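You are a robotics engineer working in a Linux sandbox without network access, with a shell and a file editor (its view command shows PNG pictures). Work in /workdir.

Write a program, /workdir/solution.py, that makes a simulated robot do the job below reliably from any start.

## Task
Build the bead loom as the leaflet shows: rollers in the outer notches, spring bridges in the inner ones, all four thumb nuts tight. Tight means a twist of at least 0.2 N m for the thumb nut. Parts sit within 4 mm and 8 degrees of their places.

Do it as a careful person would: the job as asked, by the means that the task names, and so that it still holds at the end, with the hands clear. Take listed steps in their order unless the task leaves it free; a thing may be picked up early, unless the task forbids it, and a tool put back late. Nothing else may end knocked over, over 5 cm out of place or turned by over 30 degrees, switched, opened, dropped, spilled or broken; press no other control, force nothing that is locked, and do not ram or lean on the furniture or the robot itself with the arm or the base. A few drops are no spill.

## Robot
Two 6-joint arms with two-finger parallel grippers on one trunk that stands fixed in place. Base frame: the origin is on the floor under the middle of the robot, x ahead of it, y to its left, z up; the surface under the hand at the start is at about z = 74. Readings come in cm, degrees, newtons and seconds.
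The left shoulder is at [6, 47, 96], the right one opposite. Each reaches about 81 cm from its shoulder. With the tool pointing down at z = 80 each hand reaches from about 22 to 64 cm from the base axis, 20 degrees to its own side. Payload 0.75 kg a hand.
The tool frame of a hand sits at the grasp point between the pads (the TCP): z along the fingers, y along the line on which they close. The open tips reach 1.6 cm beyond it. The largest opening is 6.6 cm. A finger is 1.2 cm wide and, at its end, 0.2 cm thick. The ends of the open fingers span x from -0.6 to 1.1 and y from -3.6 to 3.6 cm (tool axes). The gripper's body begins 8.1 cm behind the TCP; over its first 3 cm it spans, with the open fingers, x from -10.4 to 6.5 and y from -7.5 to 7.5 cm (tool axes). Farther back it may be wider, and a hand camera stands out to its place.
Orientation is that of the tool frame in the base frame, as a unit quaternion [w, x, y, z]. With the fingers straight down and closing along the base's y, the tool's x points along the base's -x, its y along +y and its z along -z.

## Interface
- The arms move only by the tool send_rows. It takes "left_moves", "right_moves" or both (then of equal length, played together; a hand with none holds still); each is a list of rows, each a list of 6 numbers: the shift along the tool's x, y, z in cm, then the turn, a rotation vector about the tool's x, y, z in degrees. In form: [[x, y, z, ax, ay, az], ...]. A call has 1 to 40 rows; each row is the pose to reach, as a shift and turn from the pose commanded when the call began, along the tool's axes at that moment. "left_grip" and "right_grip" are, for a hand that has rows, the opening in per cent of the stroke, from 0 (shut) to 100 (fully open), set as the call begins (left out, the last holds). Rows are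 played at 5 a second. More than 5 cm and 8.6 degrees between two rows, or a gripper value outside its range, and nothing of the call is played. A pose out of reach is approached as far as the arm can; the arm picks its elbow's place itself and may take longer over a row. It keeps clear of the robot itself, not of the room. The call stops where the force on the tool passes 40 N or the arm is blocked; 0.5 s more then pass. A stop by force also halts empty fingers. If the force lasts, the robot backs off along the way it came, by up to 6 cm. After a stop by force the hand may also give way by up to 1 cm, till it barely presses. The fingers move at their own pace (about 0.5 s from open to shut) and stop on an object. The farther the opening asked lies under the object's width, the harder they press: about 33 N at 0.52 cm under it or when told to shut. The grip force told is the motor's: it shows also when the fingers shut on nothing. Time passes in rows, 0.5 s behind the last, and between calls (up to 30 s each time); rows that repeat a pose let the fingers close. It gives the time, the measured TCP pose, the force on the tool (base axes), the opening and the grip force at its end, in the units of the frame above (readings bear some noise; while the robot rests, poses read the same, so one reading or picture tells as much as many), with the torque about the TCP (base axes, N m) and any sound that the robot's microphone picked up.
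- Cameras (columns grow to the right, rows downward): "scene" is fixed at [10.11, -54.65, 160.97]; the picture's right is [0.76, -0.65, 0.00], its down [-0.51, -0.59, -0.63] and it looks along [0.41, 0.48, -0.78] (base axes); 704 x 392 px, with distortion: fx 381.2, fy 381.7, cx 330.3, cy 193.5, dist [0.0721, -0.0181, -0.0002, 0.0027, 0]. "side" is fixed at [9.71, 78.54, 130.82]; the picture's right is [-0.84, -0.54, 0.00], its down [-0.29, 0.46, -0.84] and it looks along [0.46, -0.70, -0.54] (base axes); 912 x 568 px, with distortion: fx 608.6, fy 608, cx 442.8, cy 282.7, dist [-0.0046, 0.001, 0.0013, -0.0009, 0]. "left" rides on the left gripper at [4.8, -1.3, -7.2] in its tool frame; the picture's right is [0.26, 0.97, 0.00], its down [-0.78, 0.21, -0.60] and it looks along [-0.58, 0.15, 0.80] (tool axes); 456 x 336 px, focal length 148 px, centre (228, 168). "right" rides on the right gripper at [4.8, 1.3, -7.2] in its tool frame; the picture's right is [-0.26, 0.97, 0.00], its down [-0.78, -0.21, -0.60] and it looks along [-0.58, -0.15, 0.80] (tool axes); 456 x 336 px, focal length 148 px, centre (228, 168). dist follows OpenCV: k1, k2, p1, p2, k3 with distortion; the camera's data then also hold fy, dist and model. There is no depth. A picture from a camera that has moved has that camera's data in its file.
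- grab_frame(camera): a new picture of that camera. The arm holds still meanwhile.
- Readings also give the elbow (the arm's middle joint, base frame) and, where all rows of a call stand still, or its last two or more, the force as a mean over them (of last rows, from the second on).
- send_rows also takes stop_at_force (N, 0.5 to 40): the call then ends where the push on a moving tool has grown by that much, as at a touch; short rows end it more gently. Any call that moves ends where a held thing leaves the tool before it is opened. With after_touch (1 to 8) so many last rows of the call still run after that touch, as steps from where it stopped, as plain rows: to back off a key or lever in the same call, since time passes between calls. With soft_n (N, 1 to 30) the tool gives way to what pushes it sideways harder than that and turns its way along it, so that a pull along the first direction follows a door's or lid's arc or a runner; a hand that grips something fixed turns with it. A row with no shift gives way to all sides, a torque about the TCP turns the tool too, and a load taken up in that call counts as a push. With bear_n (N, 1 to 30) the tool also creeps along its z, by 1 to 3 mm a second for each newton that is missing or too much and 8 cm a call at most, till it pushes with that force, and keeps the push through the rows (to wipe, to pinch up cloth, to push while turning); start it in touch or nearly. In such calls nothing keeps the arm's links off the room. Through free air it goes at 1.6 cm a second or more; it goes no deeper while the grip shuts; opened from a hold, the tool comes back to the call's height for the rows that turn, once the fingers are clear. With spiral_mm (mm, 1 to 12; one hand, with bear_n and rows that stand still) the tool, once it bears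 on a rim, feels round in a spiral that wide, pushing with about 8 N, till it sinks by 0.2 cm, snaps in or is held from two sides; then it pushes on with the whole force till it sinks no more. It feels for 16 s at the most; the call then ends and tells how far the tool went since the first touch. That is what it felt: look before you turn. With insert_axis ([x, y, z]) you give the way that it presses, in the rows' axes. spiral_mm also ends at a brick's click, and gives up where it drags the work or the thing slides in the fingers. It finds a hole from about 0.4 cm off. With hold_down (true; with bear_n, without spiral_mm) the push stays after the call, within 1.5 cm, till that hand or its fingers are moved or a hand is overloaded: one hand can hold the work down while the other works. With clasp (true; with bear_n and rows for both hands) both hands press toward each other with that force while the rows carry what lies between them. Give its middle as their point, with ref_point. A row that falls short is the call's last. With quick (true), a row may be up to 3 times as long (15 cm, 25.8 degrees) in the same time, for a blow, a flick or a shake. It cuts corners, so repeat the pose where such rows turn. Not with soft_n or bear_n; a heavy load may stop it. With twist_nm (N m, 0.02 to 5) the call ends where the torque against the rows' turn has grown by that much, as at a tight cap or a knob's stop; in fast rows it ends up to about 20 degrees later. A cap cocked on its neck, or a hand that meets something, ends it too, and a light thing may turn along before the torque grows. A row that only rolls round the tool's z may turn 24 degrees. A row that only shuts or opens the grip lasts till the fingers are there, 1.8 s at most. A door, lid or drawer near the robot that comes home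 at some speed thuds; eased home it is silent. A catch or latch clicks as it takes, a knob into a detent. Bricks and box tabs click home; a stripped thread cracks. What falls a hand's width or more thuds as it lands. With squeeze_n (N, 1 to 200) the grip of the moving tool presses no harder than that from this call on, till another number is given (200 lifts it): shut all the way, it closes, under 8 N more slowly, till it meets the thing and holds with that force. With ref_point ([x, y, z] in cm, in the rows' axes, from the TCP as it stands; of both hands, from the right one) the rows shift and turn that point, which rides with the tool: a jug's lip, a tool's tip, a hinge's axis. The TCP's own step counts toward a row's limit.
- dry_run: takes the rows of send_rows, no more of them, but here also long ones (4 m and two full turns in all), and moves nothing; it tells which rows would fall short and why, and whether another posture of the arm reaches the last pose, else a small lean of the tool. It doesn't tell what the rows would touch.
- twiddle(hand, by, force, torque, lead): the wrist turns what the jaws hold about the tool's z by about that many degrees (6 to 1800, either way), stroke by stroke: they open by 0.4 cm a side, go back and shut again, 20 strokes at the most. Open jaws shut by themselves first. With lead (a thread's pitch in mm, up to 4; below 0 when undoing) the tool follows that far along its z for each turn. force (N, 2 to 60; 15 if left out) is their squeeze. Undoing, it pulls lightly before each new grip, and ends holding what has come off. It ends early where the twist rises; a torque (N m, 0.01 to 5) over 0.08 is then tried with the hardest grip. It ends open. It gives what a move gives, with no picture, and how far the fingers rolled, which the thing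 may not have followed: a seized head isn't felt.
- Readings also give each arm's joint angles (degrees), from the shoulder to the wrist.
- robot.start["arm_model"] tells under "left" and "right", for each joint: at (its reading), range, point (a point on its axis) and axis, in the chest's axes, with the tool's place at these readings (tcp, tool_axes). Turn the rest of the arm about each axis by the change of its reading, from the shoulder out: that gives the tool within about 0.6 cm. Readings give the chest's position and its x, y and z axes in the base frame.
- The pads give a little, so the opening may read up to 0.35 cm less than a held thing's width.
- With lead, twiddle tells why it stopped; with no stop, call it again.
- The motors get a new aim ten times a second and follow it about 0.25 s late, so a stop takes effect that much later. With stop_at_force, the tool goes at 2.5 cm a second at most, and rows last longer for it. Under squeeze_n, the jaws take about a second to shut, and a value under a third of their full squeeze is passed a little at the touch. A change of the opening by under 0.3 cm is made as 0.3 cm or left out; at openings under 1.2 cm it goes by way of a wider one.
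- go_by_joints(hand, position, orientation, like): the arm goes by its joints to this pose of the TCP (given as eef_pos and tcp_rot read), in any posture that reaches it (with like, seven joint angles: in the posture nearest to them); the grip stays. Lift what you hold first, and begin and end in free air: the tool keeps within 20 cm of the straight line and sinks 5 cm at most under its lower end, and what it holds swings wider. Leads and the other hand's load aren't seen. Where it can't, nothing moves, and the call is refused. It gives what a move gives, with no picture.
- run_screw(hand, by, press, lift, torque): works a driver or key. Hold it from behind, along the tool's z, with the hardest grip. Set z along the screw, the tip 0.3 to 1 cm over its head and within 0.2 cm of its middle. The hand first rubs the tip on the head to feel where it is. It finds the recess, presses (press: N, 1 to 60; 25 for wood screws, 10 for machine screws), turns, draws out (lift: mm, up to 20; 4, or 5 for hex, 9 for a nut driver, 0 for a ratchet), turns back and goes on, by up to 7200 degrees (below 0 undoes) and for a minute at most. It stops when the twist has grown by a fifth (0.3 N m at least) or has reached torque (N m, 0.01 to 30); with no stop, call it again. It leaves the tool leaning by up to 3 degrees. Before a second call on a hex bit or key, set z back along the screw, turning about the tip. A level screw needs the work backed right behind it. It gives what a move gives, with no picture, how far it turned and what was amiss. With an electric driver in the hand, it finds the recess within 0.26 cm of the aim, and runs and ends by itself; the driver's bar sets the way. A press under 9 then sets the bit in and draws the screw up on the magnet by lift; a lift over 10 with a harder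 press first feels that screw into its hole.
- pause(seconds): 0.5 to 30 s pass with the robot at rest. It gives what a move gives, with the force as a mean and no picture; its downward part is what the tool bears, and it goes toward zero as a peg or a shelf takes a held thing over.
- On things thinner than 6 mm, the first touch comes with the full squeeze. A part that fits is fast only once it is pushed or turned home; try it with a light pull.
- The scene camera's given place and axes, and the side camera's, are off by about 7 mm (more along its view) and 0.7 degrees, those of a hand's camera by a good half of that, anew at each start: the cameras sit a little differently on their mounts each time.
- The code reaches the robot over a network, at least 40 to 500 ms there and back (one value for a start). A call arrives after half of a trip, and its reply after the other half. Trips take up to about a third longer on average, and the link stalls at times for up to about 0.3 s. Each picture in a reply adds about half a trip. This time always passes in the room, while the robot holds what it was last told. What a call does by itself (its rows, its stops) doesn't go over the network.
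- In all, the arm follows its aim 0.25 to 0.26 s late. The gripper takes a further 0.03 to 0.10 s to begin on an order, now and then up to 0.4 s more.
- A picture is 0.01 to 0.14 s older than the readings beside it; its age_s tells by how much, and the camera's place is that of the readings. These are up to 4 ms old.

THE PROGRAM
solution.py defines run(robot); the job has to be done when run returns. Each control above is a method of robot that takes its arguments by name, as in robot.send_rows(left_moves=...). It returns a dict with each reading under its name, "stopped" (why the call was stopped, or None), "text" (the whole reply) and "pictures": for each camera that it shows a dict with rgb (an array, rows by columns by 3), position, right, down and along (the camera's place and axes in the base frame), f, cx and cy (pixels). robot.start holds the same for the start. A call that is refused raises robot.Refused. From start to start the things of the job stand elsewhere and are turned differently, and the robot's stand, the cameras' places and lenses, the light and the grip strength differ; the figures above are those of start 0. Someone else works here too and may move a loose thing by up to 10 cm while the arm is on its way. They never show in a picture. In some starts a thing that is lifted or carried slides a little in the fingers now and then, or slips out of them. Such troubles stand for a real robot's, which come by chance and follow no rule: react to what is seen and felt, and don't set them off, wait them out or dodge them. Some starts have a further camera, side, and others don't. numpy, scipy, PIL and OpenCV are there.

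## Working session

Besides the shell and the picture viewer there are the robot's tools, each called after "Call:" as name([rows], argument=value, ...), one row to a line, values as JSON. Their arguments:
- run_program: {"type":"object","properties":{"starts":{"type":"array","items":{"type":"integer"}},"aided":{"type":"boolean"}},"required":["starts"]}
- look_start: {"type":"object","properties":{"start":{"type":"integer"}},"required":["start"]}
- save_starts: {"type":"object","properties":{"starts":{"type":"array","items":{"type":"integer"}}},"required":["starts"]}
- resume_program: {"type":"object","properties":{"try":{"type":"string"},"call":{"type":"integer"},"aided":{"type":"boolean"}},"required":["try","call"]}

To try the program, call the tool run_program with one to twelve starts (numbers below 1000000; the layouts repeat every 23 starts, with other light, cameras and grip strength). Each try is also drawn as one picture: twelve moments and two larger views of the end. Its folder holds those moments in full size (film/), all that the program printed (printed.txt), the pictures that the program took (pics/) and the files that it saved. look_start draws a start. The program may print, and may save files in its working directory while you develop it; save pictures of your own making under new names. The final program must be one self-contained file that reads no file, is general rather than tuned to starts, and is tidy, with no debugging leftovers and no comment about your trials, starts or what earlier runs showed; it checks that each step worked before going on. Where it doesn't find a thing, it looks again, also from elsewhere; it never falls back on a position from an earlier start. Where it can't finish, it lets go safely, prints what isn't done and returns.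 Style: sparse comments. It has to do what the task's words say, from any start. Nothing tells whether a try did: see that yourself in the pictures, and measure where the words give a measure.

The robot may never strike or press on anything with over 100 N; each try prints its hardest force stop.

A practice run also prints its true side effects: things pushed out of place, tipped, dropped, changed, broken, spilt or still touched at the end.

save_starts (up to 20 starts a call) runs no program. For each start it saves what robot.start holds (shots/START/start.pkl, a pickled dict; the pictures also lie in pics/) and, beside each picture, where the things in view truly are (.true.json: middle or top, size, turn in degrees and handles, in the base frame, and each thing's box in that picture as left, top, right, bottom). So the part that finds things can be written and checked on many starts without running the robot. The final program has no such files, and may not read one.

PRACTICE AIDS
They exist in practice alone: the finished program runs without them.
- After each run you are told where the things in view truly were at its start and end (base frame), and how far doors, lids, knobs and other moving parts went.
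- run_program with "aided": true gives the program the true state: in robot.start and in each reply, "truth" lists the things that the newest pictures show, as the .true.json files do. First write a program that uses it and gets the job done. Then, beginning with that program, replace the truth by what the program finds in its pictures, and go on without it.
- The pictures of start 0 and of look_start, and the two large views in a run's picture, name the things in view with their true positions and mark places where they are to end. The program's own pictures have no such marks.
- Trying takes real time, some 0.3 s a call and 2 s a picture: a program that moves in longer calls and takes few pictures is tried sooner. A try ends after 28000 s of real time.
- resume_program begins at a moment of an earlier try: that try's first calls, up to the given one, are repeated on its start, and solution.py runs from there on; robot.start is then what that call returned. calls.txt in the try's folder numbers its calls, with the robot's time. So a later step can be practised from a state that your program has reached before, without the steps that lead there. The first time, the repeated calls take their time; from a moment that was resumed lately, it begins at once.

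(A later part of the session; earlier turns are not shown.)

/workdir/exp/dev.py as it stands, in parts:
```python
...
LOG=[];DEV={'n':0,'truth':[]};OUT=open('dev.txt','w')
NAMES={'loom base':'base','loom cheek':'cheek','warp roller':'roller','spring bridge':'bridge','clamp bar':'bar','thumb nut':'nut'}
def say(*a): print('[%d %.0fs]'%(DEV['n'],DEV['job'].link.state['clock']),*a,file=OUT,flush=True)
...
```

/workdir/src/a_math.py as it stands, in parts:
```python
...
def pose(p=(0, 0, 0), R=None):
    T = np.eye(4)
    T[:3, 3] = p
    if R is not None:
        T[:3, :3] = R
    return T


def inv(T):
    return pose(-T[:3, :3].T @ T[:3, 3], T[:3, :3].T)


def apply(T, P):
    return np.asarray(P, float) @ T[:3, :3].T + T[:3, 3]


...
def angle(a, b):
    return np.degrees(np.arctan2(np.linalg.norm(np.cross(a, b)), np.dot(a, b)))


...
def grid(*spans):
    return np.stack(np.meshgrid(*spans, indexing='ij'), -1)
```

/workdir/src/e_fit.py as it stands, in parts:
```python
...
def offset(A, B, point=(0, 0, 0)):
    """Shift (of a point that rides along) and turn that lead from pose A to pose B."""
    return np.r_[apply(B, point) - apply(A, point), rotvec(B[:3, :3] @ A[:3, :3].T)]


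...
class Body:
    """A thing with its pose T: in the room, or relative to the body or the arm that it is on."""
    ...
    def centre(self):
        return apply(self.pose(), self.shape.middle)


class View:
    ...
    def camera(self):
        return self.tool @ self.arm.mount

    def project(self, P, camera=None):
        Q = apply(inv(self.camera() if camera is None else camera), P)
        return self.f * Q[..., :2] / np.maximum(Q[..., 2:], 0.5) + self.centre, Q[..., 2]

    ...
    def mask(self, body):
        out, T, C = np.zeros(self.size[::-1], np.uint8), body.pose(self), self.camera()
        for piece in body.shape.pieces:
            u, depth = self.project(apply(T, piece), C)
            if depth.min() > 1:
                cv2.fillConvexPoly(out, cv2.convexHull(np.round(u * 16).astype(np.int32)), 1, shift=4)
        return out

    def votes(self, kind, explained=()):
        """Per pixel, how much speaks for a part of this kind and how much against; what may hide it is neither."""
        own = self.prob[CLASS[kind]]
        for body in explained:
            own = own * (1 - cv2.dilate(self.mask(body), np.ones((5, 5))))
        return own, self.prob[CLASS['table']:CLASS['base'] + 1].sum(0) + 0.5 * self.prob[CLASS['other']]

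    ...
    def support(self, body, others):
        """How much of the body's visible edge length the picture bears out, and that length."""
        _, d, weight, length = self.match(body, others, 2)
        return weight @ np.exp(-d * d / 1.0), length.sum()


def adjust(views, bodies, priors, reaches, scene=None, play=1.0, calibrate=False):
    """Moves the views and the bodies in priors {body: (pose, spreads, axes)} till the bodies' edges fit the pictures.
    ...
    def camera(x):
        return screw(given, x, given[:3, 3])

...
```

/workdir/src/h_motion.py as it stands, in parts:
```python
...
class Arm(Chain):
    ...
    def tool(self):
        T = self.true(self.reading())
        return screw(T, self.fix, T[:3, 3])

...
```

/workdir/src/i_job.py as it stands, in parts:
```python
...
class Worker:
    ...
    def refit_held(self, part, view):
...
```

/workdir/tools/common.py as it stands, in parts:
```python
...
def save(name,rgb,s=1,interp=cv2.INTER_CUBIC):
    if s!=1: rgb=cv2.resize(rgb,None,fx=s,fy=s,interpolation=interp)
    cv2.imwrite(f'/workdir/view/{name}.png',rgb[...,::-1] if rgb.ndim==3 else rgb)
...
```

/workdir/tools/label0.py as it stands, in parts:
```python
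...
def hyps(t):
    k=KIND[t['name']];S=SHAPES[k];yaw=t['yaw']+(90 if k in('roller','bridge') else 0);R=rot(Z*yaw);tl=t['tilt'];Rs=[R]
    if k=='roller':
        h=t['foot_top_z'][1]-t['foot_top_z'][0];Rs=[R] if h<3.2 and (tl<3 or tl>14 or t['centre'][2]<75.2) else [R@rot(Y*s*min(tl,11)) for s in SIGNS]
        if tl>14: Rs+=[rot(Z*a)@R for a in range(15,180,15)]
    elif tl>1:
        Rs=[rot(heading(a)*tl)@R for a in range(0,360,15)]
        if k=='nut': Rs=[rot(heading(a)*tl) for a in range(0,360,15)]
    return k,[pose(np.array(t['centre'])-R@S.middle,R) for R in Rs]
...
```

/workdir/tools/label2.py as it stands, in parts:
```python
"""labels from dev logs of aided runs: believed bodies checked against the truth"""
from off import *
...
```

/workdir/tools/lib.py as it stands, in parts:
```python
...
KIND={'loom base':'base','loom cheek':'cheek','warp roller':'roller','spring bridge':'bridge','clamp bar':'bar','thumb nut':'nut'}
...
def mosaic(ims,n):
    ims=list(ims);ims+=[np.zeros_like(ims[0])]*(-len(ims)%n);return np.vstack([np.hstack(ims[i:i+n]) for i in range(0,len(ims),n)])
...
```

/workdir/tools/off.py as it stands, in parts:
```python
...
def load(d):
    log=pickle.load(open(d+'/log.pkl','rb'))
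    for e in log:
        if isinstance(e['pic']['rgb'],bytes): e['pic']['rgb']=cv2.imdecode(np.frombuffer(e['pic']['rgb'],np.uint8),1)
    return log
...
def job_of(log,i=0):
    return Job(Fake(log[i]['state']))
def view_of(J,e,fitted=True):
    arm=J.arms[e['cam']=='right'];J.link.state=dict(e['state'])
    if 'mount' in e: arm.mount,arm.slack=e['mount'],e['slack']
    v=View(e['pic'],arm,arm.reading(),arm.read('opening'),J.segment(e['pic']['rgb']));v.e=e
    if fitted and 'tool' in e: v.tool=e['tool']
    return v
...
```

View /workdir/view/a.png

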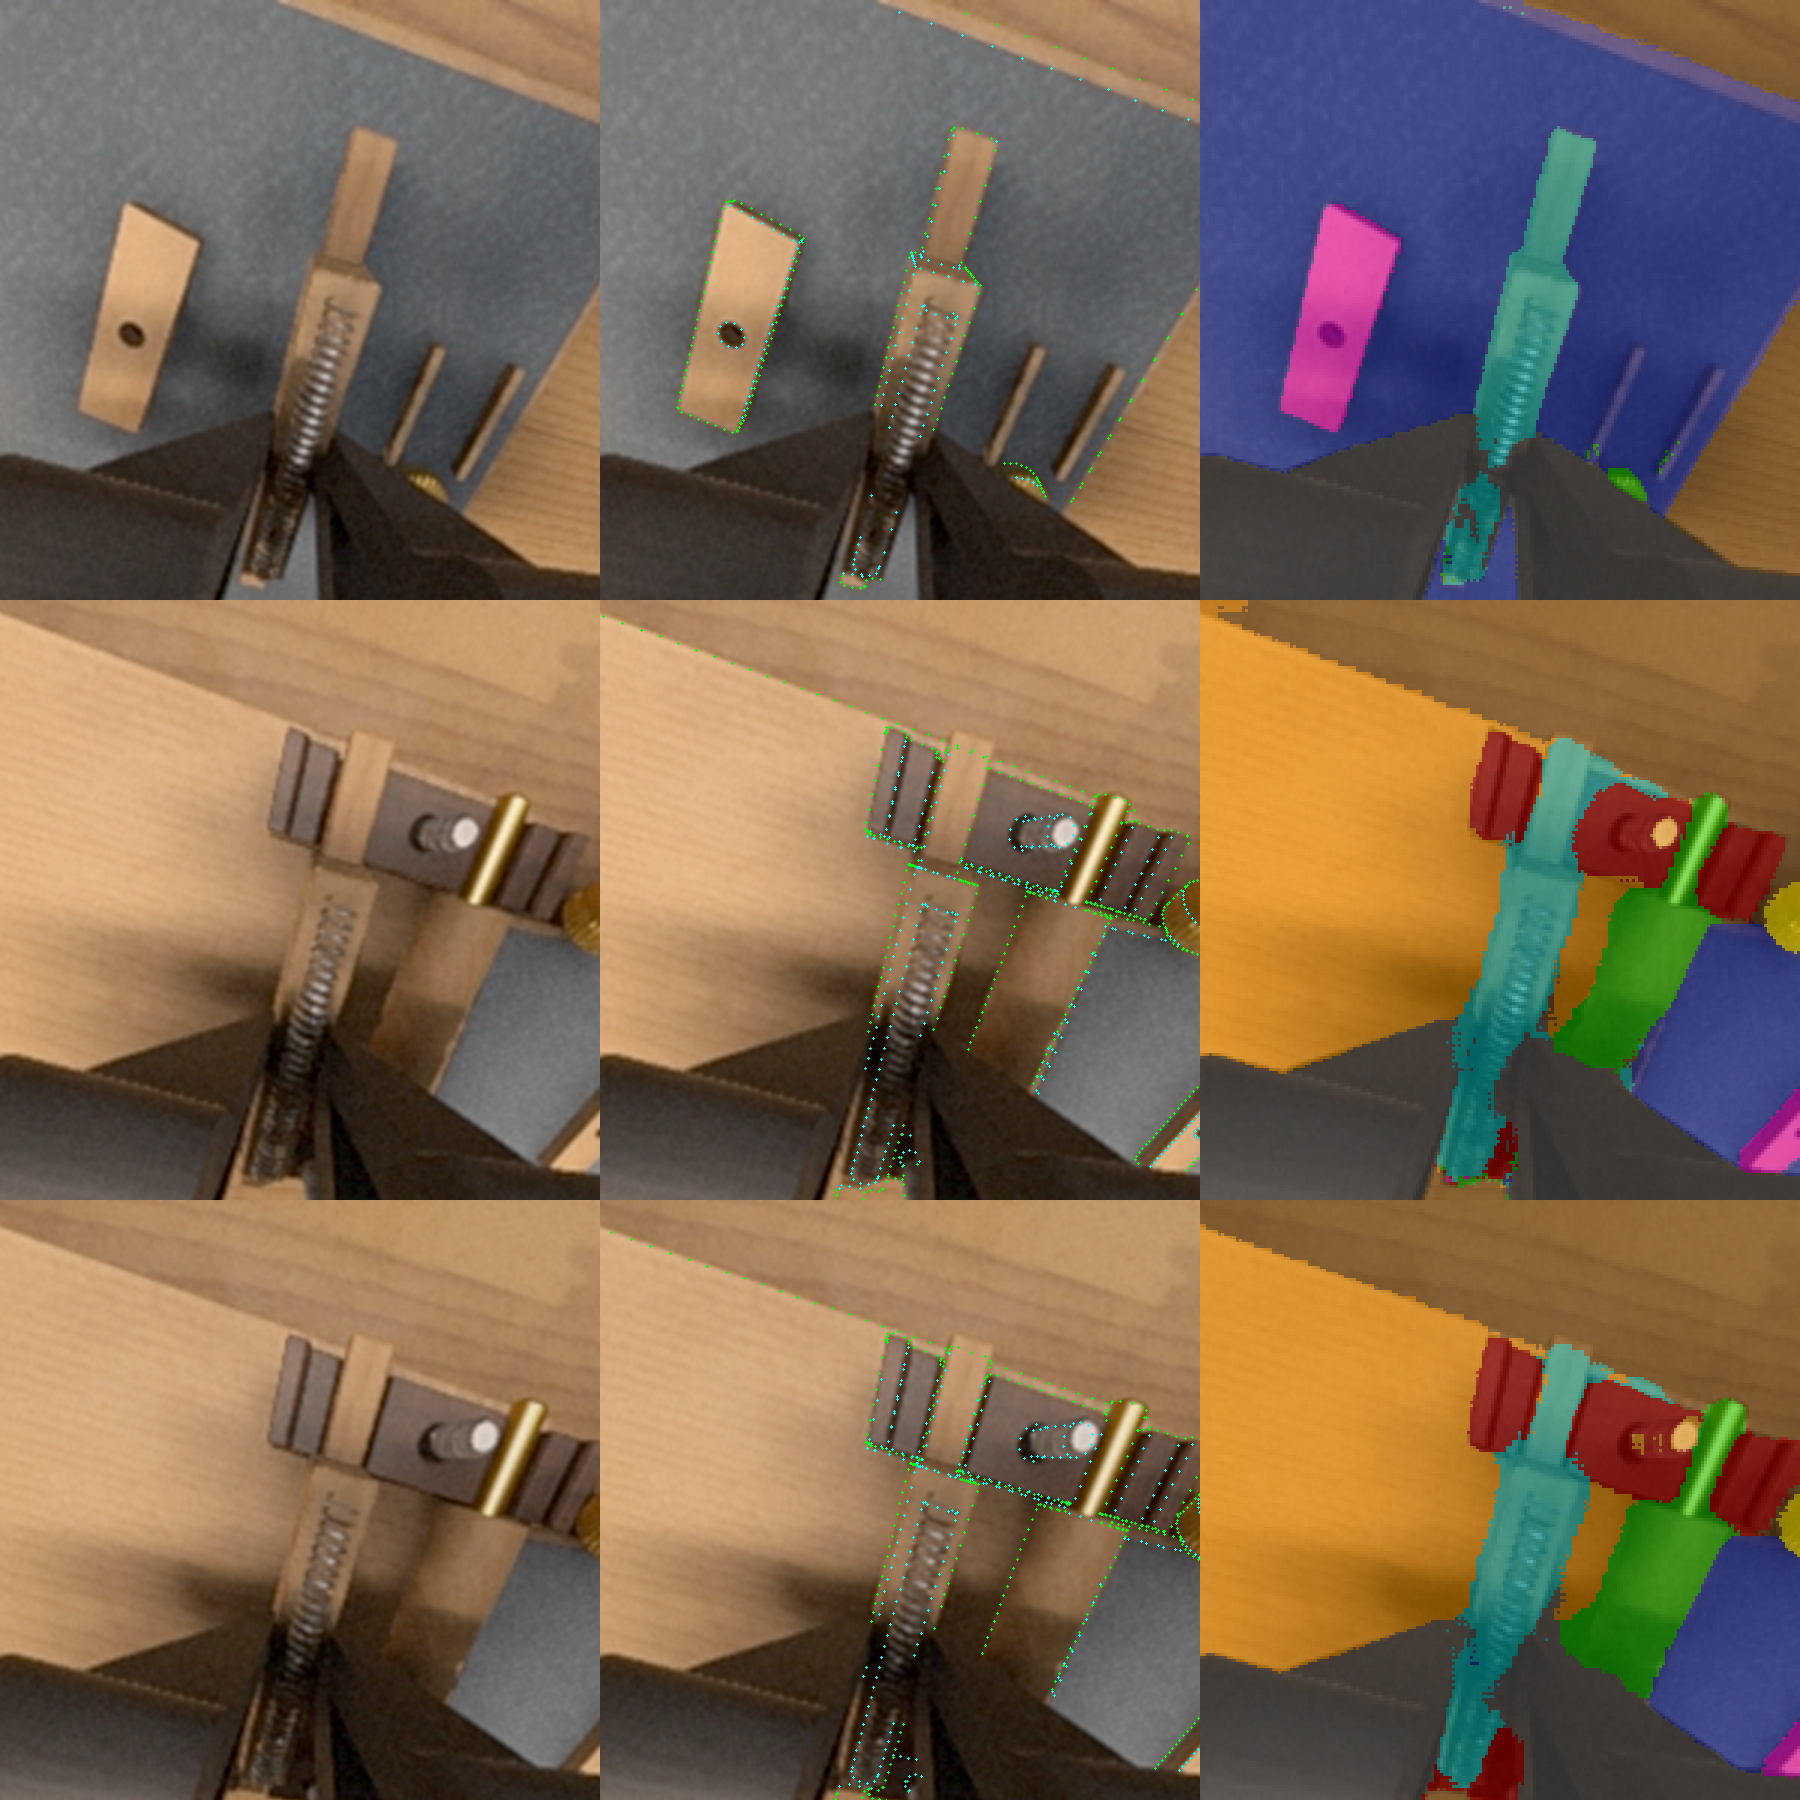

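```bash
cd /workdir/tools && cat > t_held.py <<'E'
from off import *
from multiprocessing import Pool
cv2.setNumThreads(1)
def seqs(log):
    out=[];last=None
    for e in log:
        h=[(k,T) for k,T,s in e.get('bodies') or [] if s=='held']
        if h and e.get('truth'):
            if last!=(h[0][0],e['cam']): out.append([])
            out[-1].append((e,h[0][0],inv(e['tool'])@h[0][1]))
        last=(h[0][0],e['cam']) if h else None
    return out
def truth_of(e,b,v):
    c=[t for t in e['truth'] if KIND.get(t['name'])==b.kind];p=apply(b.pose(v),b.shape.middle)
    tb=[t for t in e['truth'] if t['name']=='loom base']
    if not c or not tb: return None
    t=min(c,key=lambda t:np.linalg.norm(p-t['centre']));d=(e['bodies'][0][1][:3,3]-tb[0]['centre'])*[1,1,0]
    return (v.tool[:3,:3].T@(t['centre']+d-p),t) if np.linalg.norm(p-t['centre'])<2 else None
def job(d):
    log=load(d);J=job_of(log);out=[]
    for s in seqs(log):
        T1=None;txt=[]
        for e,k,T in s[:int(os.environ.get('N',4))]:
            v=view_of(J,e);b=Body(k,T if T1 is None else T1,v.arm);T0=b.T;pro,con=v.votes(k);sc=lambda b:((pro-con)[v.mask(b)>0].sum()/v.mask(b).sum(),v.support(b,[])[0]);s0=sc(b)
            J.refit_held(b,v);o=offset(T0,b.T,b.shape.middle);s1=sc(b)
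            if T1 is None: T1=b.T
            r=truth_of(e,Body(k,T1,v.arm),v)
            if r: txt.append('%d err(%.2f %.2f) fit(%.2f %.2f %.1f) m%+.2f s%+d/%d tl %d/%.0f'%(e['n'],r[0][0],r[0][2],o[0],o[2],o[4],s1[0]-s0[0],s1[1]-s0[1],s0[1],r[1]['tilt'],angle((v.tool@T1)[:3,2],Z)))
        out.append(d[-3:]+' '+k[:3]+' '+' | '.join(txt))
    return out
if __name__=='__main__':
    with Pool(2) as P: print('\n'.join(sum(P.map(job,sys.argv[1:],1),[])))
E
N=3 python3 t_held.py ../runs/013_start{1,21,15,5} | sed 's/0\./\./g'
```

```text
rt1 che 104 err(-.28 -.19) fit(-.00 -.01 .1) m+.01 s+4/158 tl 1/3 | 106 err(.00 .17) fit(.00 .02 .3) m+.00 s+11/127 tl 1/2 | 108 err(.02 .07) fit(-.01 .01 .3) m+.00 s+12/132 tl 0/2
rt1 che 133 err(.38 -.21) fit(-.01 .01 .1) m+.01 s+0/186 tl 1/0 | 135 err(.11 -.02) fit(-.00 .00 .2) m-.00 s+7/178 tl 1/1 | 137 err(.04 .06) fit(.00 -.00 .2) m-.00 s+4/179 tl 2/2
rt1 che 163 err(-.18 .01) fit(-.00 -.00 .3) m-.00 s+0/166 tl 0/0 | 165 err(.12 .08) fit(-.01 .02 .2) m-.01 s+9/151 tl 0/0 | 167 err(.14 .14) fit(.02 -.02 .5) m-.05 s+4/149 tl 1/1
rt1 che 190 err(.09 -.09) fit(-.00 .00 .0) m+.00 s+0/156 tl 0/0 | 192 err(.09 -.14) fit(-.00 .01 .2) m-.00 s+2/147 tl 1/0 | 194 err(.07 -.14) fit(-.00 -.00 .1) m-.00 s+2/146 tl 1/1
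rt1 rol 227 err(-.49 .07) fit(.00 -.01 .1) m-.00 s+0/88 tl 54/1 | 229 err(-.06 -.09) fit(-.08 -.06 2.2) m+.00 s-10/97 tl 53/1 | 231 err(-.06 -.10) fit(-.03 -.05 1.5) m-.00 s-8/100 tl 53/1
rt1 rol 264 err(.19 .24) fit(-.05 -.02 1.0) m+.02 s-8/90 tl 131/12 | 266 err(.16 .03) fit(-.06 .00 .9) m+.00 s+1/71 tl 143/2 | 268 err(.15 -.08) fit(-.02 .01 .2) m+.01 s+1/73 tl 143/2
rt1 bri 288 err(-.61 -.19) fit(-.00 -.01 -.0) m+.01 s+0/133 tl 1/1 | 290 err(-.04 -.10) fit(-.00 -.01 .3) m-.01 s+1/134 tl 1/1 | 292 err(-.06 -.12) fit(.00 .01 -.2) m+.00 s+0/128 tl 2/1
rt1 bri 309 err(.04 -.19) fit(.00 .01 .0) m-.00 s+0/142 tl 0/1 | 311 err(.02 -.09) fit(-.00 .01 .1) m+.00 s+0/138 tl 1/0 | 313 err(-.01 -.08) fit(.08 .30 -.1) m+.02 s+0/148 tl 4/3
rt1 bar 385 err(-.13 -.12) fit(-.00 .01 -.0) m+.01 s+1/78 tl 0/2 | 387 err(-.06 .10) fit(-.02 .06 -.0) m+.01 s+4/61 tl 2/1 | 389 err(-.07 .13) fit(-.02 .06 .2) m+.01 s+5/64 tl 2/0
rt1 bar 424 err(.36 -.08) fit(-.01 .02 -.1) m+.02 s+3/94 tl 1/1 | 426 err(.04 -.04) fit(-.16 .13 1.3) m+.04 s-6/70 tl 1/1 | 428 err(-.01 .00) fit(.01 .01 .3) m-.00 s+1/69 tl 1/0
rt1 bar 492 err(-.05 -.14) fit(-.03 .09 -.9) m+.01 s+1/77 tl 0/0 | 494 err(-.06 -.04) fit(.02 -.05 .4) m+.01 s+5/58 tl 1/2 | 496 err(-.05 -.06) fit(.03 -.06 .7) m+.00 s+5/60 tl 2/2
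rt1 bar 528 err(.06 -.26) fit(.00 .00 .1) m-.00 s+0/77 tl 12/11 | 530 err(.00 -.10) fit(-.00 .03 -1.2) m+.00 s+0/74 tl 1/0
t21 che 103 err(-.30 -.12) fit(.00 -.00 .0) m+.00 s-1/141 tl 1/3 | 105 err(.08 .06) fit(.00 -.01 .2) m-.04 s+20/111 tl 1/1 | 107 err(.14 .03) fit(.00 -.02 .3) m-.02 s+8/114 tl 0/1
t21 che 127 err(-.07 -.11) fit(-.02 .02 .5) m+.01 s+4/155 tl 1/1 | 129 err(.03 -.05) fit(-.00 .03 .3) m-.00 s+3/145 tl 1/1 | 131 err(.03 -.02) fit(.00 .05 .3) m+.02 s+7/137 tl 1/1
t21 che 156 err(.20 -.10) fit(-.00 -.01 .5) m-.01 s+8/167 tl 0/0 | 158 err(-.04 .07) fit(-.01 .02 -.0) m+.00 s+0/175 tl 1/1 | 160 err(-.03 .15) fit(.00 .00 .1) m-.03 s-4/178 tl 1/0
t21 che 185 err(-.37 .15) fit(.00 -.02 .0) m+.00 s+1/163 tl 1/1 | 188 err(.09 .02) fit(-.01 .01 -.2) m-.00 s+1/159 tl 1/1 | 190 err(.06 -.09) fit(.01 -.01 -.1) m-.01 s+2/169 tl 1/1
t21 rol 210 err(.54 -.13) fit(.00 .01 .1) m+.00 s+0/100 tl 15/0 | 212 err(.13 -.05) fit(-.00 .02 -.3) m-.00 s+0/91 tl 15/1 | 214 err(.11 -.09) fit(-.00 .01 -.2) m+.00 s+2/97 tl 15/0
t21 rol 237 err(-.73 -.08) fit(.18 .02 -2.4) m-.00 s+14/82 tl 1/1 | 239 err(-.19 -.11) fit(.03 -.05 .4) m-.01 s+5/95 tl 3/3 | 241 err(-.18 -.03) fit(.04 -.06 .4) m-.02 s+6/91 tl 3/3
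t21 bri 263 err(-.12 -.24) fit(.00 -.02 .0) m-.00 s+0/135 tl 0/1 | 265 err(.09 -.14) fit(-.01 .04 -.3) m+.00 s+0/133 tl 1/1 | 267 err(.07 -.08) fit(-.01 .01 .0) m+.00 s+0/139 tl 1/1
t21 bri 286 err(-.77 -.21) fit(.00 -.01 .0) m-.00 s+0/125 tl 0/1 | 288 err(-.11 -.09) fit(.01 .24 1.8) m+.02 s+1/123 tl 1/0 | 290 err(-.21 -.09) fit(-.02 .08 -1.0) m+.01 s+9/127 tl 6/5
t15 che 106 err(.21 .01) fit(-.00 .01 .0) m+.00 s+0/178 tl 0/1 | 108 err(-.03 .10) fit(.01 -.01 .1) m-.02 s-10/180 tl 1/1 | 110 err(.01 .14) fit(-.00 .00 -.0) m+.01 s+2/175 tl 1/1
t15 che 133 err(-.21 -.17) fit(-.00 -.02 -.1) m-.00 s+1/131 tl 1/0 | 135 err(.07 .01) fit(.02 .07 .0) m+.00 s+12/90 tl 1/1 | 137 err(.05 .05) fit(.02 .06 -.0) m+.00 s+14/100 tl 1/1
t15 che 159 err(-.00 -.11) fit(.00 .05 .2) m+.01 s+5/127 tl 0/1 | 161 err(.01 .16) fit(.01 .25 -.7) m+.06 s+53/60 tl 1/0 | 163 err(.05 .18) fit(.01 .26 -.8) m+.06 s+53/60 tl 1/1
t15 che 187 err(-.17 -.17) fit(.05 -.07 .9) m-.00 s+0/163 tl 1/1 | 189 err(-.00 .03) fit(.05 -.03 .5) m+.02 s+22/157 tl 1/1 | 191 err(.08 .12) fit(.03 -.00 -.1) m+.05 s+10/160 tl 2/2
t15 rol 214 err(.32 -.20) fit(-.01 .04 -.2) m+.01 s+0/109 tl 1/1 | 216 err(.14 -.19) fit(-.01 .01 -.2) m+.00 s+0/93 tl 1/0 | 218 err(.10 -.06) fit(.01 -.02 .1) m-.00 s+2/93 tl 1/0
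t15 rol 284 err(.04 -.21) fit(-.01 .02 -.0) m+.00 s+1/73 tl 98/0 | 286 err(.07 -.25) fit(-.01 -.02 1.3) m+.00 s+2/68 tl 97/1 | 288 err(.07 -.23) fit(-.03 .04 .3) m+.01 s+2/63 tl 98/1
t15 bri 349 err(-.34 -.09) fit(-.00 .00 .0) m-.00 s+0/120 tl 0/0 | 351 err(-.00 -.02) fit(-.08 .14 -2.1) m+.02 s+8/88 tl 0/0 | 353 err(-.02 -.04) fit(-.03 .01 -.6) m+.01 s+10/91 tl 4/4
rt5 che 162 err(.11 -.19) fit(-.00 -.00 -.0) m-.00 s+1/156 tl 0/0 | 164 err(-.00 .03) fit(.01 -.05 -.0) m-.01 s+10/164 tl 1/0 | 166 err(-.00 .11) fit(-.01 -.04 .7) m+.01 s+19/160 tl 1/0
rt5 che 189 err(-.19 -.05) fit(.00 .00 .2) m-.00 s+0/154 tl 1/1 | 191 err(.05 .00) fit(.01 .03 -.5) m-.00 s+7/136 tl 1/0 | 193 err(-.03 -.05) fit(-.02 .04 .1) m+.01 s+3/128 tl 2/2
rt5 che 220 err(-.50 -.04) fit(.04 -.04 1.0) m-.01 s+2/148 tl 2/2 | 222 err(.06 .11) fit(.02 -.02 -.4) m-.01 s+9/157 tl 1/1 | 224 err(.03 .02) fit(.00 -.01 -.7) m-.01 s+12/154 tl 1/1
rt5 che 248 err(-.28 .41) fit(-.00 .00 .1) m+.00 s-1/123 tl 0/0 | 250 err(.02 -.07) fit(.00 .04 -.0) m+.01 s+2/107 tl 1/1 | 252 err(.05 -.06) fit(.04 .14 -2.1) m+.02 s-1/103 tl 0/0
rt5 che 324 err(-.21 -.21) fit(-.00 -.00 .0) m+.00 s+3/161 tl 0/0 | 326 err(-.07 -.08) fit(-.01 .02 -.0) m+.00 s+0/149 tl 1/2 | 328 err(-.06 -.03) fit(-.00 .01 .1) m-.04 s+10/132 tl 0/0
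rt5 rol 351 err(.38 -.13) fit(.00 -.01 .0) m-.01 s+0/104 tl 3/0 | 353 err(.12 .04) fit(-.02 .07 -.4) m+.02 s-2/91 tl 2/1 | 355 err(.10 -.02) fit(-.09 -.03 2.2) m+.01 s-8/94 tl 3/1
rt5 rol 377 err(-.40 -.50) fit(.00 -.00 .1) m-.00 s+0/109 tl 7/7
```

```bash
cd /workdir; f() { grep -v "checkpoint" $1 | awk -F'[[ ]' -v a=$2 -v b=$3 '$2>=a && $2<=b' | cut -c1-150 | sed 's/0\./\./g; s/  */ /g'; }; f runs/013_start1/dev.txt 229 260; f runs/013_start1/dev.txt 305 545 | grep -v held; echo; f runs/013_start15/dev.txt 216 390 | grep -v held
```

```text
[229 437s] held [-.08 -.01 -.1 -.01 1.96 -.23] support [61. 95.] open 2.06
[231 439s] held [ .05 .01 .03 . -.48 .07] support [ 73. 101.] open 2.06
[233 442s] misfit [-.06 . 1.05 -.24 .06 .14] F [.3, -.8, 2.3]
[235 445s] misfit [-.02 .07 .1 -.23 .06 .01] F [-.7, .7, 2.8]
[237 446s] held [-.09 .03 -.34 -.14 5.82 -1.17] support [52. 98.] open 2.06
[237 446s] misfit [ .05 -. .33 5.55 .04 1.07] F [-1.9, 2.7, 3.1]
[240 449s] held [-.1 -.01 .42 .06 -3.71 1.01] support [61. 97.] open 2.06
[244 454s] misfit [-.02 -.11 1.19 -.05 -.2 .06] F [.9, .2, 5.3]
[245 457s] misfit [-.06 -.09 .93 .4 -.05 .29] F [1.3, -.8, -1.5]
[247 460s] misfit [ . -.08 .07 .07 -.06 .27] F [.6, -.7, 3.3]
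[249 461s] held [-.14 .01 .05 -.02 3.7 -.22] support [ 52. 102.] open 2.06
[249 461s] misfit [ .04 -.21 -.1 3.9 .07 .41] F [-.3, .2, 3.2]
[253 465s] SEATED roller [11.85 . ] truth (array([-.03, .15, -.04]), .0, 45)
[257 472s] inspect roller [ 48.12 -33.04 75.08] up [-. -. 1.] moved [ .21 179.58] fix [-. .12 -.24 .04 .68 .2 ]
[257 472s] take right roller tilt 16 cost 18.0 w 2.2 q [ 25. -46. 95. -24. 37. 34.]
[315 557s] misfit [-.07 .03 .49 .03 .28 .27] F [-2.7, -2.5, 3.1]
[317 559s] misfit [ .11 -.12 .55 -3.01 .48 .15] F [-1.2, -2.3, 7.9]
[324 567s] misfit [ .17 .01 .77 -.07 -.39 -.05] F [1.0, -.1, 3.9]
[325 569s] misfit [ .16 .01 .58 -.08 -.16 -.03] F [-3.8, -5.9, 3.8]
[332 577s] misfit [ .09 -.06 .55 .02 .02 .17] F [-2.9, -5.7, 1.7]
[334 579s] misfit [ .1 -.1 .46 -.61 -.36 -.21] F [.8, 1.4, 13.5]
[340 586s] misfit [ .1 -.07 .72 -.13 -.25 -.08] F [-.2, -1.0, 4.3]
[341 588s] misfit [ .05 -.16 .65 -.25 -.26 -.09] F [-1.0, -2.2, 2.3]
[348 596s] misfit [ .08 .11 .65 .31 -.15 .12] F [1.5, .6, 1.1]
[349 598s] misfit [ .06 .05 .66 .09 -.27 -.01] F [-1.8, -3.6, 3.7]
[354 604s] misfit [ .03 -.34 .63 -.25 -.54 -.3 ] F [1.5, .2, 2.5]
[355 606s] misfit [ .03 -.29 .63 -.26 -.42 -.28] F [-2.8, -5.2, 1.8]
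[359 611s] misfit [ .15 .03 .62 -.25 -.25 -.23] F [.3, -1.6, 2.9]
[360 614s] misfit [ .06 -.26 .61 -.27 -.25 -.22] F [-3.1, -3.9, 3.6]
[367 621s] misfit [ .01 .04 .62 -.14 -.29 .34] F [1.1, 1.9, 5.1]
[368 624s] misfit [-.04 -.07 .25 -.27 .05 .38] F [-3.0, -5.1, 2.2]
[370 625s] misfit [-.05 .06 -.13 .86 .56 -.62] F [-1.7, -3.1, 5.4]
[374 630s] SEATED bridge [-8.15 . ] truth (array([.01, .23, .01]), -1.0, 0)
[378 639s] inspect bar [53.08 34.57 75.32] up [.01 .02 1. ] moved [.13 .92] fix [-.15 -.19 -.19 -.14 -.54 -.11]
[378 639s] take left bar tilt 1 cost .0 w 1.8 q [-15. -37. 74. . 52. 52.]
[385 646s] base True [.18 .51] support 14 52
[391 658s] misfit [ .12 .01 2.13 -. -.02 .02] F [.2, -.8, 2.2]
[393 662s] misfit [ .12 .01 1.3 -.17 -.18 6.1 ] F [.6, -.7, 2.6]
[395 665s] misfit [ .07 .01 .4 -.18 -. -2.69] F [-2.7, 5.3, 2.9]
[397 667s] misfit [-.01 -.05 .25 -.16 1.22 -.11] F [.2, 2.6, 2.1]
[405 676s] misfit [ .01 -.03 1.27 .01 -.12 5.89] F [.4, -.1, 3.0]
[407 679s] misfit [ .09 -.02 .38 .38 -.38 -2.82] F [-1.3, 2.6, 4.4]
[409 681s] misfit [-.01 -.02 .08 .06 1.04 -.24] F [1.0, -.7, 2.5]
[413 685s] SEATED bar [-1. 4.8] truth (array([ .01, .1 , -.02]), -1.0, 0)
[417 695s] inspect bar [ 52.37 -16.74 75.32] up [ . -.01 1. ] moved [.14 .58] fix [-.01 .16 .02 .35 -.47 .29]
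[417 695s] take right bar tilt 1 cost .0 w 1.8 q [ 33. -24. 48. -. 66. -4.]
[433 716s] misfit [ .06 -.09 2.06 .02 -.09 . ] F [.7, -.5, 1.7]
[435 719s] misfit [ .05 -.13 1.15 -.23 -.04 -5.99] F [.7, .4, 1.6]
[437 722s] misfit [ .06 -.11 .24 -.1 .01 3.07] F [1.2, 1.1, 1.8]
[439 723s] misfit [ .04 -.01 -.08 -.84 -.35 .33] F [.5, 1.2, 9.7]
[443 728s] SEATED bar [-1. -4.8] truth (array([ .02, .08, -.02]), .0, 0)
[443 728s] TROUBLE no loose bar is in sight
[483 796s] survey 16 base [33.5 5.94 8.89] stretch 53.2 front 25.0 [[33.2, 5.7, -99.0]] [-. -. .1 .5 -1.1 -.9] [-.8 .2 -.3 2.8 -1.2 
[485 809s] inspect bar [44.96 33.09 75.33] up [.01 .01 1. ] moved [.07 .71] fix [-.08 -.05 -.08 .24 .08 -.04]
[485 809s] take left bar tilt 1 cost .0 w 1.8 q [-19. -47. 93. 1. 44. -83.]
[501 833s] misfit [ .03 -.01 1.96 .04 -.33 -.08] F [-.6, -1.1, 2.1]
[503 836s] misfit [-.02 -.12 1.16 -. -.11 6.01] F [-.5, .2, 2.8]
[505 839s] misfit [-.01 -.15 .51 -.01 .17 -3.02] F [-1.1, 1.1, 9.8]
[506 841s] misfit [-.03 -.15 .51 -.25 .08 -3.18] F [-3.2, 3.4, 5.0]
[510 846s] misfit [ .04 -.11 .36 -.08 -.24 -3.04] F [-.7, .4, .9]
[512 848s] misfit [-.01 -.16 .04 -.04 .38 -.26] F [-.6, .6, 1.7]
[516 853s] SEATED bar [1. -4.8] truth (array([-.03, . , -.02]), .0, 0)
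[519 866s] inspect bar [ 46.01 -1.26 75.24] up [ .01 -.04 1. ] moved [.15 3.19] fix [ .01 -. -.01 -.32 -.36 -.3 ]
[519 866s] take right bar tilt 31 cost 18.0 w 1.8 q [ 53. -28. 61. -37. 57. 84.]
[528 885s] set_down [35.5 5. 75.95] [. . 1.] tilt 27
[539 907s] inspect bar [35.32 5.15 76.49] up [-.01 -.01 1. ] moved [.12 1.47] fix [-.01 .02 -.12 -.24 -.15 -.04]
[539 907s] TROUBLE the bar does not look as it should

[223 377s] misfit [ .11 -.06 1.16 -.17 -.27 . ] F [1.1, .7, 1.3]
[225 380s] misfit [ .16 -.15 .38 -.48 -.53 -.05] F [-.6, -2.0, 5.6]
[226 382s] misfit [-.07 -.08 -.01 -.25 -.07 -.03] F [-3.1, -3.2, .2]
[228 383s] misfit [-.04 -.1 .02 -.69 -.09 -.15] F [-4.4, -4.6, 1.9]
[232 386s] SEATED roller [-11.85 . ] truth (array([-.06, -.02, -.04]), .0, 15)
[236 393s] inspect roller [46.72 43.46 75.09] up [.01 . 1. ] moved [.07 .86] fix [-.11 -.14 .04 -.05 .12 -.07]
[236 393s] TROUBLE the roller does not look as it should
[275 456s] survey 14 base [38.43 -.32 87.86] stretch 54.1 front 25.0 [[38.6, -.1, -92.0]] [ 1. .6 -.6 -2.2 1.4 2.5] [ 1.1 .2 . -3.2 -.4 
[278 469s] inspect roller [46.68 43.48 75.07] up [-. -. 1.] moved [ .11 179.39] fix [-.15 -.11 .09 -.13 .22 -.12]
[278 469s] take left roller tilt 0 cost 6.0 w 2.2 q [ -5. -5. 10. . 4. -9.]
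[293 488s] misfit [-.01 -.12 1.05 -.16 .34 .25] F [.5, -1.4, .7]
[295 491s] misfit [ .01 -.12 .09 -.28 .08 -.05] F [-.3, -.3, 1.8]
[297 492s] misfit [ .02 .02 -.12 -.23 .01 .3 ] F [-.5, .3, 1.5]
[301 496s] SEATED roller [11.85 . ] truth (array([-.14, .01, -.04]), .0, 105)
[301 496s] TROUBLE no loose bridge is in sight
[341 560s] survey 16 base [38.45 -.34 87.86] stretch 54.1 front 25.0 [[38.6, -.1, -92.0]] [ 1. .5 -.7 -2.2 1.5 2.5] [ 1.1 .1 . -3.3 -.4 
[343 572s] inspect bridge [44.2 29.87 76.23] up [ .01 -.01 1. ] moved [.08 .34] fix [-.06 -.04 -.09 .02 .07 -.2 ]
[343 572s] take left bridge tilt 1 cost .0 w 1.2 q [-24. -47. 91. 1. 47. -24.]
[358 591s] misfit [-.12 .03 .57 -.12 .14 -.35] F [.8, .8, 6.7]
[359 594s] misfit [-.14 -.05 .49 -.02 .36 . ] F [-2.7, 2.5, 4.5]
[361 595s] misfit [-.15 -.04 .53 -1.41 .13 -.28] F [-1.5, 3.0, 14.0]
[369 603s] misfit [ .06 -.05 .52 .04 .01 -.18] F [.7, -1.1, .8]
[371 605s] misfit [-.06 -.07 .49 -.41 -.34 .19] F [-.1, .8, 5.3]
[378 613s] misfit [-.04 -.07 .53 -.2 .05 -.16] F [.7, -.7, 1.8]
[380 614s] misfit [-.1 -.09 .51 -.48 -.11 -.39] F [.7, -1.0, 1.3]
[381 616s] TROUBLE the bridge does not sit down
[381 616s] set_down [35.5 45.5 74. ] [. . 1.] tilt 5
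```

```bash
cd /workdir/tools && cat > side.py <<'E'
from off import *
C=[]
for d in('013_start1','013_start21','013_start15','013_start5'):
    log=load('../runs/'+d);J=job_of(log)
    for e in log:
        if not e.get('bodies'): continue
        cam=e['tool']@e['mount']
        for i,(k,T,st) in enumerate(e['bodies']):
            if k=='cheek' and st!='held':
                for x in(-1.85,1.85):
                    p=apply(T,[x,0,4.5]);q=apply(inv(cam),p);r=np.linalg.norm(q);a=abs((p-cam[:3,3])@T[:3,1])/r
                    if q[2]>3 and abs(q[0]/q[2])<1.4 and -1.05<q[1]/q[2]<-.3 and not any(kk in('bar','bridge','roller') and np.linalg.norm(Body(kk,TT).centre()-p)<6 for kk,TT,_ in e['bodies']): C.append((a/q[2],d,e,i,x,J))
C.sort(key=lambda c:-c[0]);ims=[];seen=set()
for s,d,e,i,x,J in C:
    if (d,e['n']) in seen: continue
    seen.add((d,e['n']));v=view_of(J,e);T=e['bodies'][i][1];y=.9*np.sign((v.camera()[:3,3]-T[:3,3])@T[:3,1]);b=Body('cheek',T);adjust([v],[b],{b:(T,[.3]*3+[2]*3,np.eye(3))},[3,2,2],play=0)
    G=grid(np.arange(6.2,2.8,-1/80),np.arange(-4,4,1/80));P=apply(b.T,np.stack([G[...,1],0*G[...,0]+y,G[...,0]],-1));u=v.project(P)[0].astype('f');im=cv2.remap(v.rgb,u[...,0],u[...,1],cv2.INTER_CUBIC);im=(255*np.clip(im/np.percentile(im,90),0,1)**.6).astype(np.uint8)
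    pts=np.array([(-3.5,3),(-3.5,5.5),(-3.07,5.5),(-3.07,4.97),(-2.37,4.97),(-2.37,4.15),(-1.33,4.15),(-1.33,4.97)]);pts=np.vstack([pts,pts[::-1]*[-1,1]])
    for a,c in pts: cv2.circle(im,(int((a+4)*80),int((6.2-c)*80)),2,(0,255,0),-1)
    ims.append(im)
    if len(ims)==8: break
save('a',mosaic(ims,2))
E
python3 side.py; cat > tr.py <<'E'
"""tr.py run a b kind: truth of the held/last part relative to the base and cheeks"""
from off import *
log=load('../runs/'+sys.argv[1])
for e in log:
    if int(sys.argv[2])<=e['n']<=int(sys.argv[3]) and e.get('truth'):
        B=e['bodies'][0][1];tr=e['truth'];b=[t for t in tr if t['name']=='loom base'][0];tip=e['tool'][:3,3];t=min([t for t in tr if KIND[t['name']]==sys.argv[4]],key=lambda t:np.linalg.norm(tip-t['centre']))
        ch=sorted([c for c in tr if c['name']=='loom cheek'],key=lambda c:np.linalg.norm(np.subtract(c['centre'],t['centre'])))[:2];rel=lambda c:B[:3,:3].T@(np.subtract(c['centre'],b['centre']))+[0,0,4.45]
        bel=[apply(inv(B),Body(k,T).centre()) for k,T,s in e['bodies'] if s=='held']
        print(e['n'],rel(t),'tilt',t['tilt'],'h %.1f'%np.diff(t['foot_top_z'])[0],'yaw',(t['yaw']-b['yaw']+45)%90-45,'cheeks',*[rel(c)[:2] for c in ch],'believed',*bel)
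E
python3 tr.py 013_start1 313 374 bridge; python3 tr.py 013_start15 353 381 bridge; python3 tr.py 013_start21 267 312 bridge
```

```text
313 [-8.09 -0.08  8.35] tilt 4 h 3.8 yaw -1.0 cheeks [-9.98 -4.74] [-9.9  4.9] believed [-8.18 -0.13  8.24]
317 [-7.99 -0.06  7.65] tilt 5 h 4.0 yaw -2.0 cheeks [-9.96 -4.83] [-9.9  4.9] believed [-8.04 -0.12  7.64]
320 [-8.1   0.01  8.35] tilt 8 h 4.6 yaw -2.0 cheeks [-10.07  -4.76] [-9.9   4.89] believed [-8.17 -0.06  8.31]
327 [-8.04  0.24  7.95] tilt 6 h 4.1 yaw -2.0 cheeks [-9.89  4.91] [-10.08  -4.74] believed [-8.13  0.12  7.9 ]
334 [-7.89 -0.06  7.65] tilt 5 h 4.0 yaw -1.0 cheeks [-9.96 -4.85] [-9.89  4.79] believed [-8.05 -0.1   7.56]
337 [-7.91  0.05  8.55] tilt 5 h 4.1 yaw -1.0 cheeks [-9.98 -4.74] [-9.9  4.9] believed [-8.01  0.    8.48]
343 [-8.1   0.03  8.25] tilt 6 h 4.2 yaw -1.0 cheeks [-10.08  -4.74] [-9.89  4.91] believed [-8.13 -0.11  8.32]
351 [-8.14  0.21  8.05] tilt 5 h 4.1 yaw -1.0 cheeks [-9.9   4.89] [-10.07  -4.76] believed [-8.2   0.01  8.02]
357 [-8.12  0.11  8.25] tilt 7 h 4.3 yaw -2.0 cheeks [-9.9   4.89] [-10.07  -4.76] believed [-8.13 -0.09  8.21]
362 [-8.14  0.24  8.45] tilt 6 h 4.1 yaw -2.0 cheeks [-9.89  4.92] [-10.09  -4.72] believed [-8.17  0.04  8.35]
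370 [-8.04  0.22  7.15] tilt 1 h 2.9 yaw -1.0 cheeks [-9.9   4.89] [-9.97 -4.75] believed [-8.2   0.06  6.97]
374 [-8.14  0.22  7.15] tilt 0 h 2.9 yaw -1.0 cheeks [-9.9  4.9] [-10.08  -4.75] believed
353 [ 8.21 -0.04  8.45] tilt 4 h 3.8 yaw 1.0 cheeks [ 9.92 -4.88] [9.9  4.73] believed [ 8.28 -0.13  8.35]
361 [7.91 0.05 7.65] tilt 5 h 4.0 yaw 1.0 cheeks [9.9  4.74] [ 9.92 -4.87] believed [ 8.   -0.04  7.62]
364 [8.1  0.14 8.25] tilt 6 h 4.2 yaw 0.0 cheeks [10.01  4.83] [10.01 -4.78] believed [8.15 0.02 8.04]
371 [8.01 0.04 7.65] tilt 5 h 4.0 yaw 1.0 cheeks [9.91 4.82] [10.01 -4.88] believed [ 8.09 -0.07  7.59]
374 [8.21 0.05 8.45] tilt 5 h 4.0 yaw 1.0 cheeks [9.91 4.82] [10.01 -4.78] believed [ 8.22 -0.08  8.32]
380 [ 8.01 -0.05  7.65] tilt 5 h 3.9 yaw 0.0 cheeks [9.9  4.74] [10.02 -4.87] believed [ 8.05 -0.09  7.6 ]
267 [-8.    0.08  8.75] tilt 1 h 3.1 yaw 0.0 cheeks [-10.03  -4.66] [-9.88  4.95] believed [-8.21  0.23  8.32]
272 [-7.9  -0.24  7.75] tilt 4 h 3.8 yaw 1.0 cheeks [-10.02  -4.78] [-9.89  4.82] believed [-8.13 -0.18  7.2 ]
276 [-8.2  -0.26  7.65] tilt 9 h 4.0 yaw 1.0 cheeks [-10.01  -4.79] [-9.9   4.91] believed
279 [28.62 -4.27  2.35] tilt 0 h 2.9 yaw 4.0 cheeks [ 9.82 -5.15] [10.08  4.45] believed
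286 [28.42 -4.86  5.25] tilt 0 h 3.0 yaw 4.0 cheeks [ 9.71 -5.36] [10.17  4.24] believed [28.67 -4.09  4.99]
288 [ 8.11 -0.52  9.65] tilt 1 h 3.1 yaw 3.0 cheeks [ 9.91 -4.98] [10.    4.62] believed [ 8.14 -0.54  9.65]
290 [ 8.21 -0.24  8.55] tilt 6 h 4.0 yaw 1.0 cheeks [ 9.9  -5.01] [10.01  4.59] believed [ 8.2  -0.15  8.45]
297 [ 8.   -0.14  7.65] tilt 5 h 4.0 yaw 0.0 cheeks [10.01  4.6 ] [ 9.9  -5.01] believed [8.07 0.05 7.53]
300 [8.1  0.05 8.15] tilt 6 h 4.1 yaw 1.0 cheeks [10.02  4.59] [ 9.9  -5.02] believed [8.11 0.14 7.99]
304 [ 8.11 -0.24  7.65] tilt 5 h 3.8 yaw 1.0 cheeks [ 9.9  -5.01] [10.01  4.6 ] believed [ 8.08 -0.13  7.45]
307 [ 8.2  -0.14  8.55] tilt 4 h 3.9 yaw 1.0 cheeks [10.01  4.6 ] [10. -5.] believed [ 8.2  -0.03  8.28]
312 [ 8.01 -0.24  7.65] tilt 5 h 4.0 yaw 1.0 cheeks [ 9.9 -5. ] [10.01  4.61] believed [ 8.04 -0.15  7.47]
```

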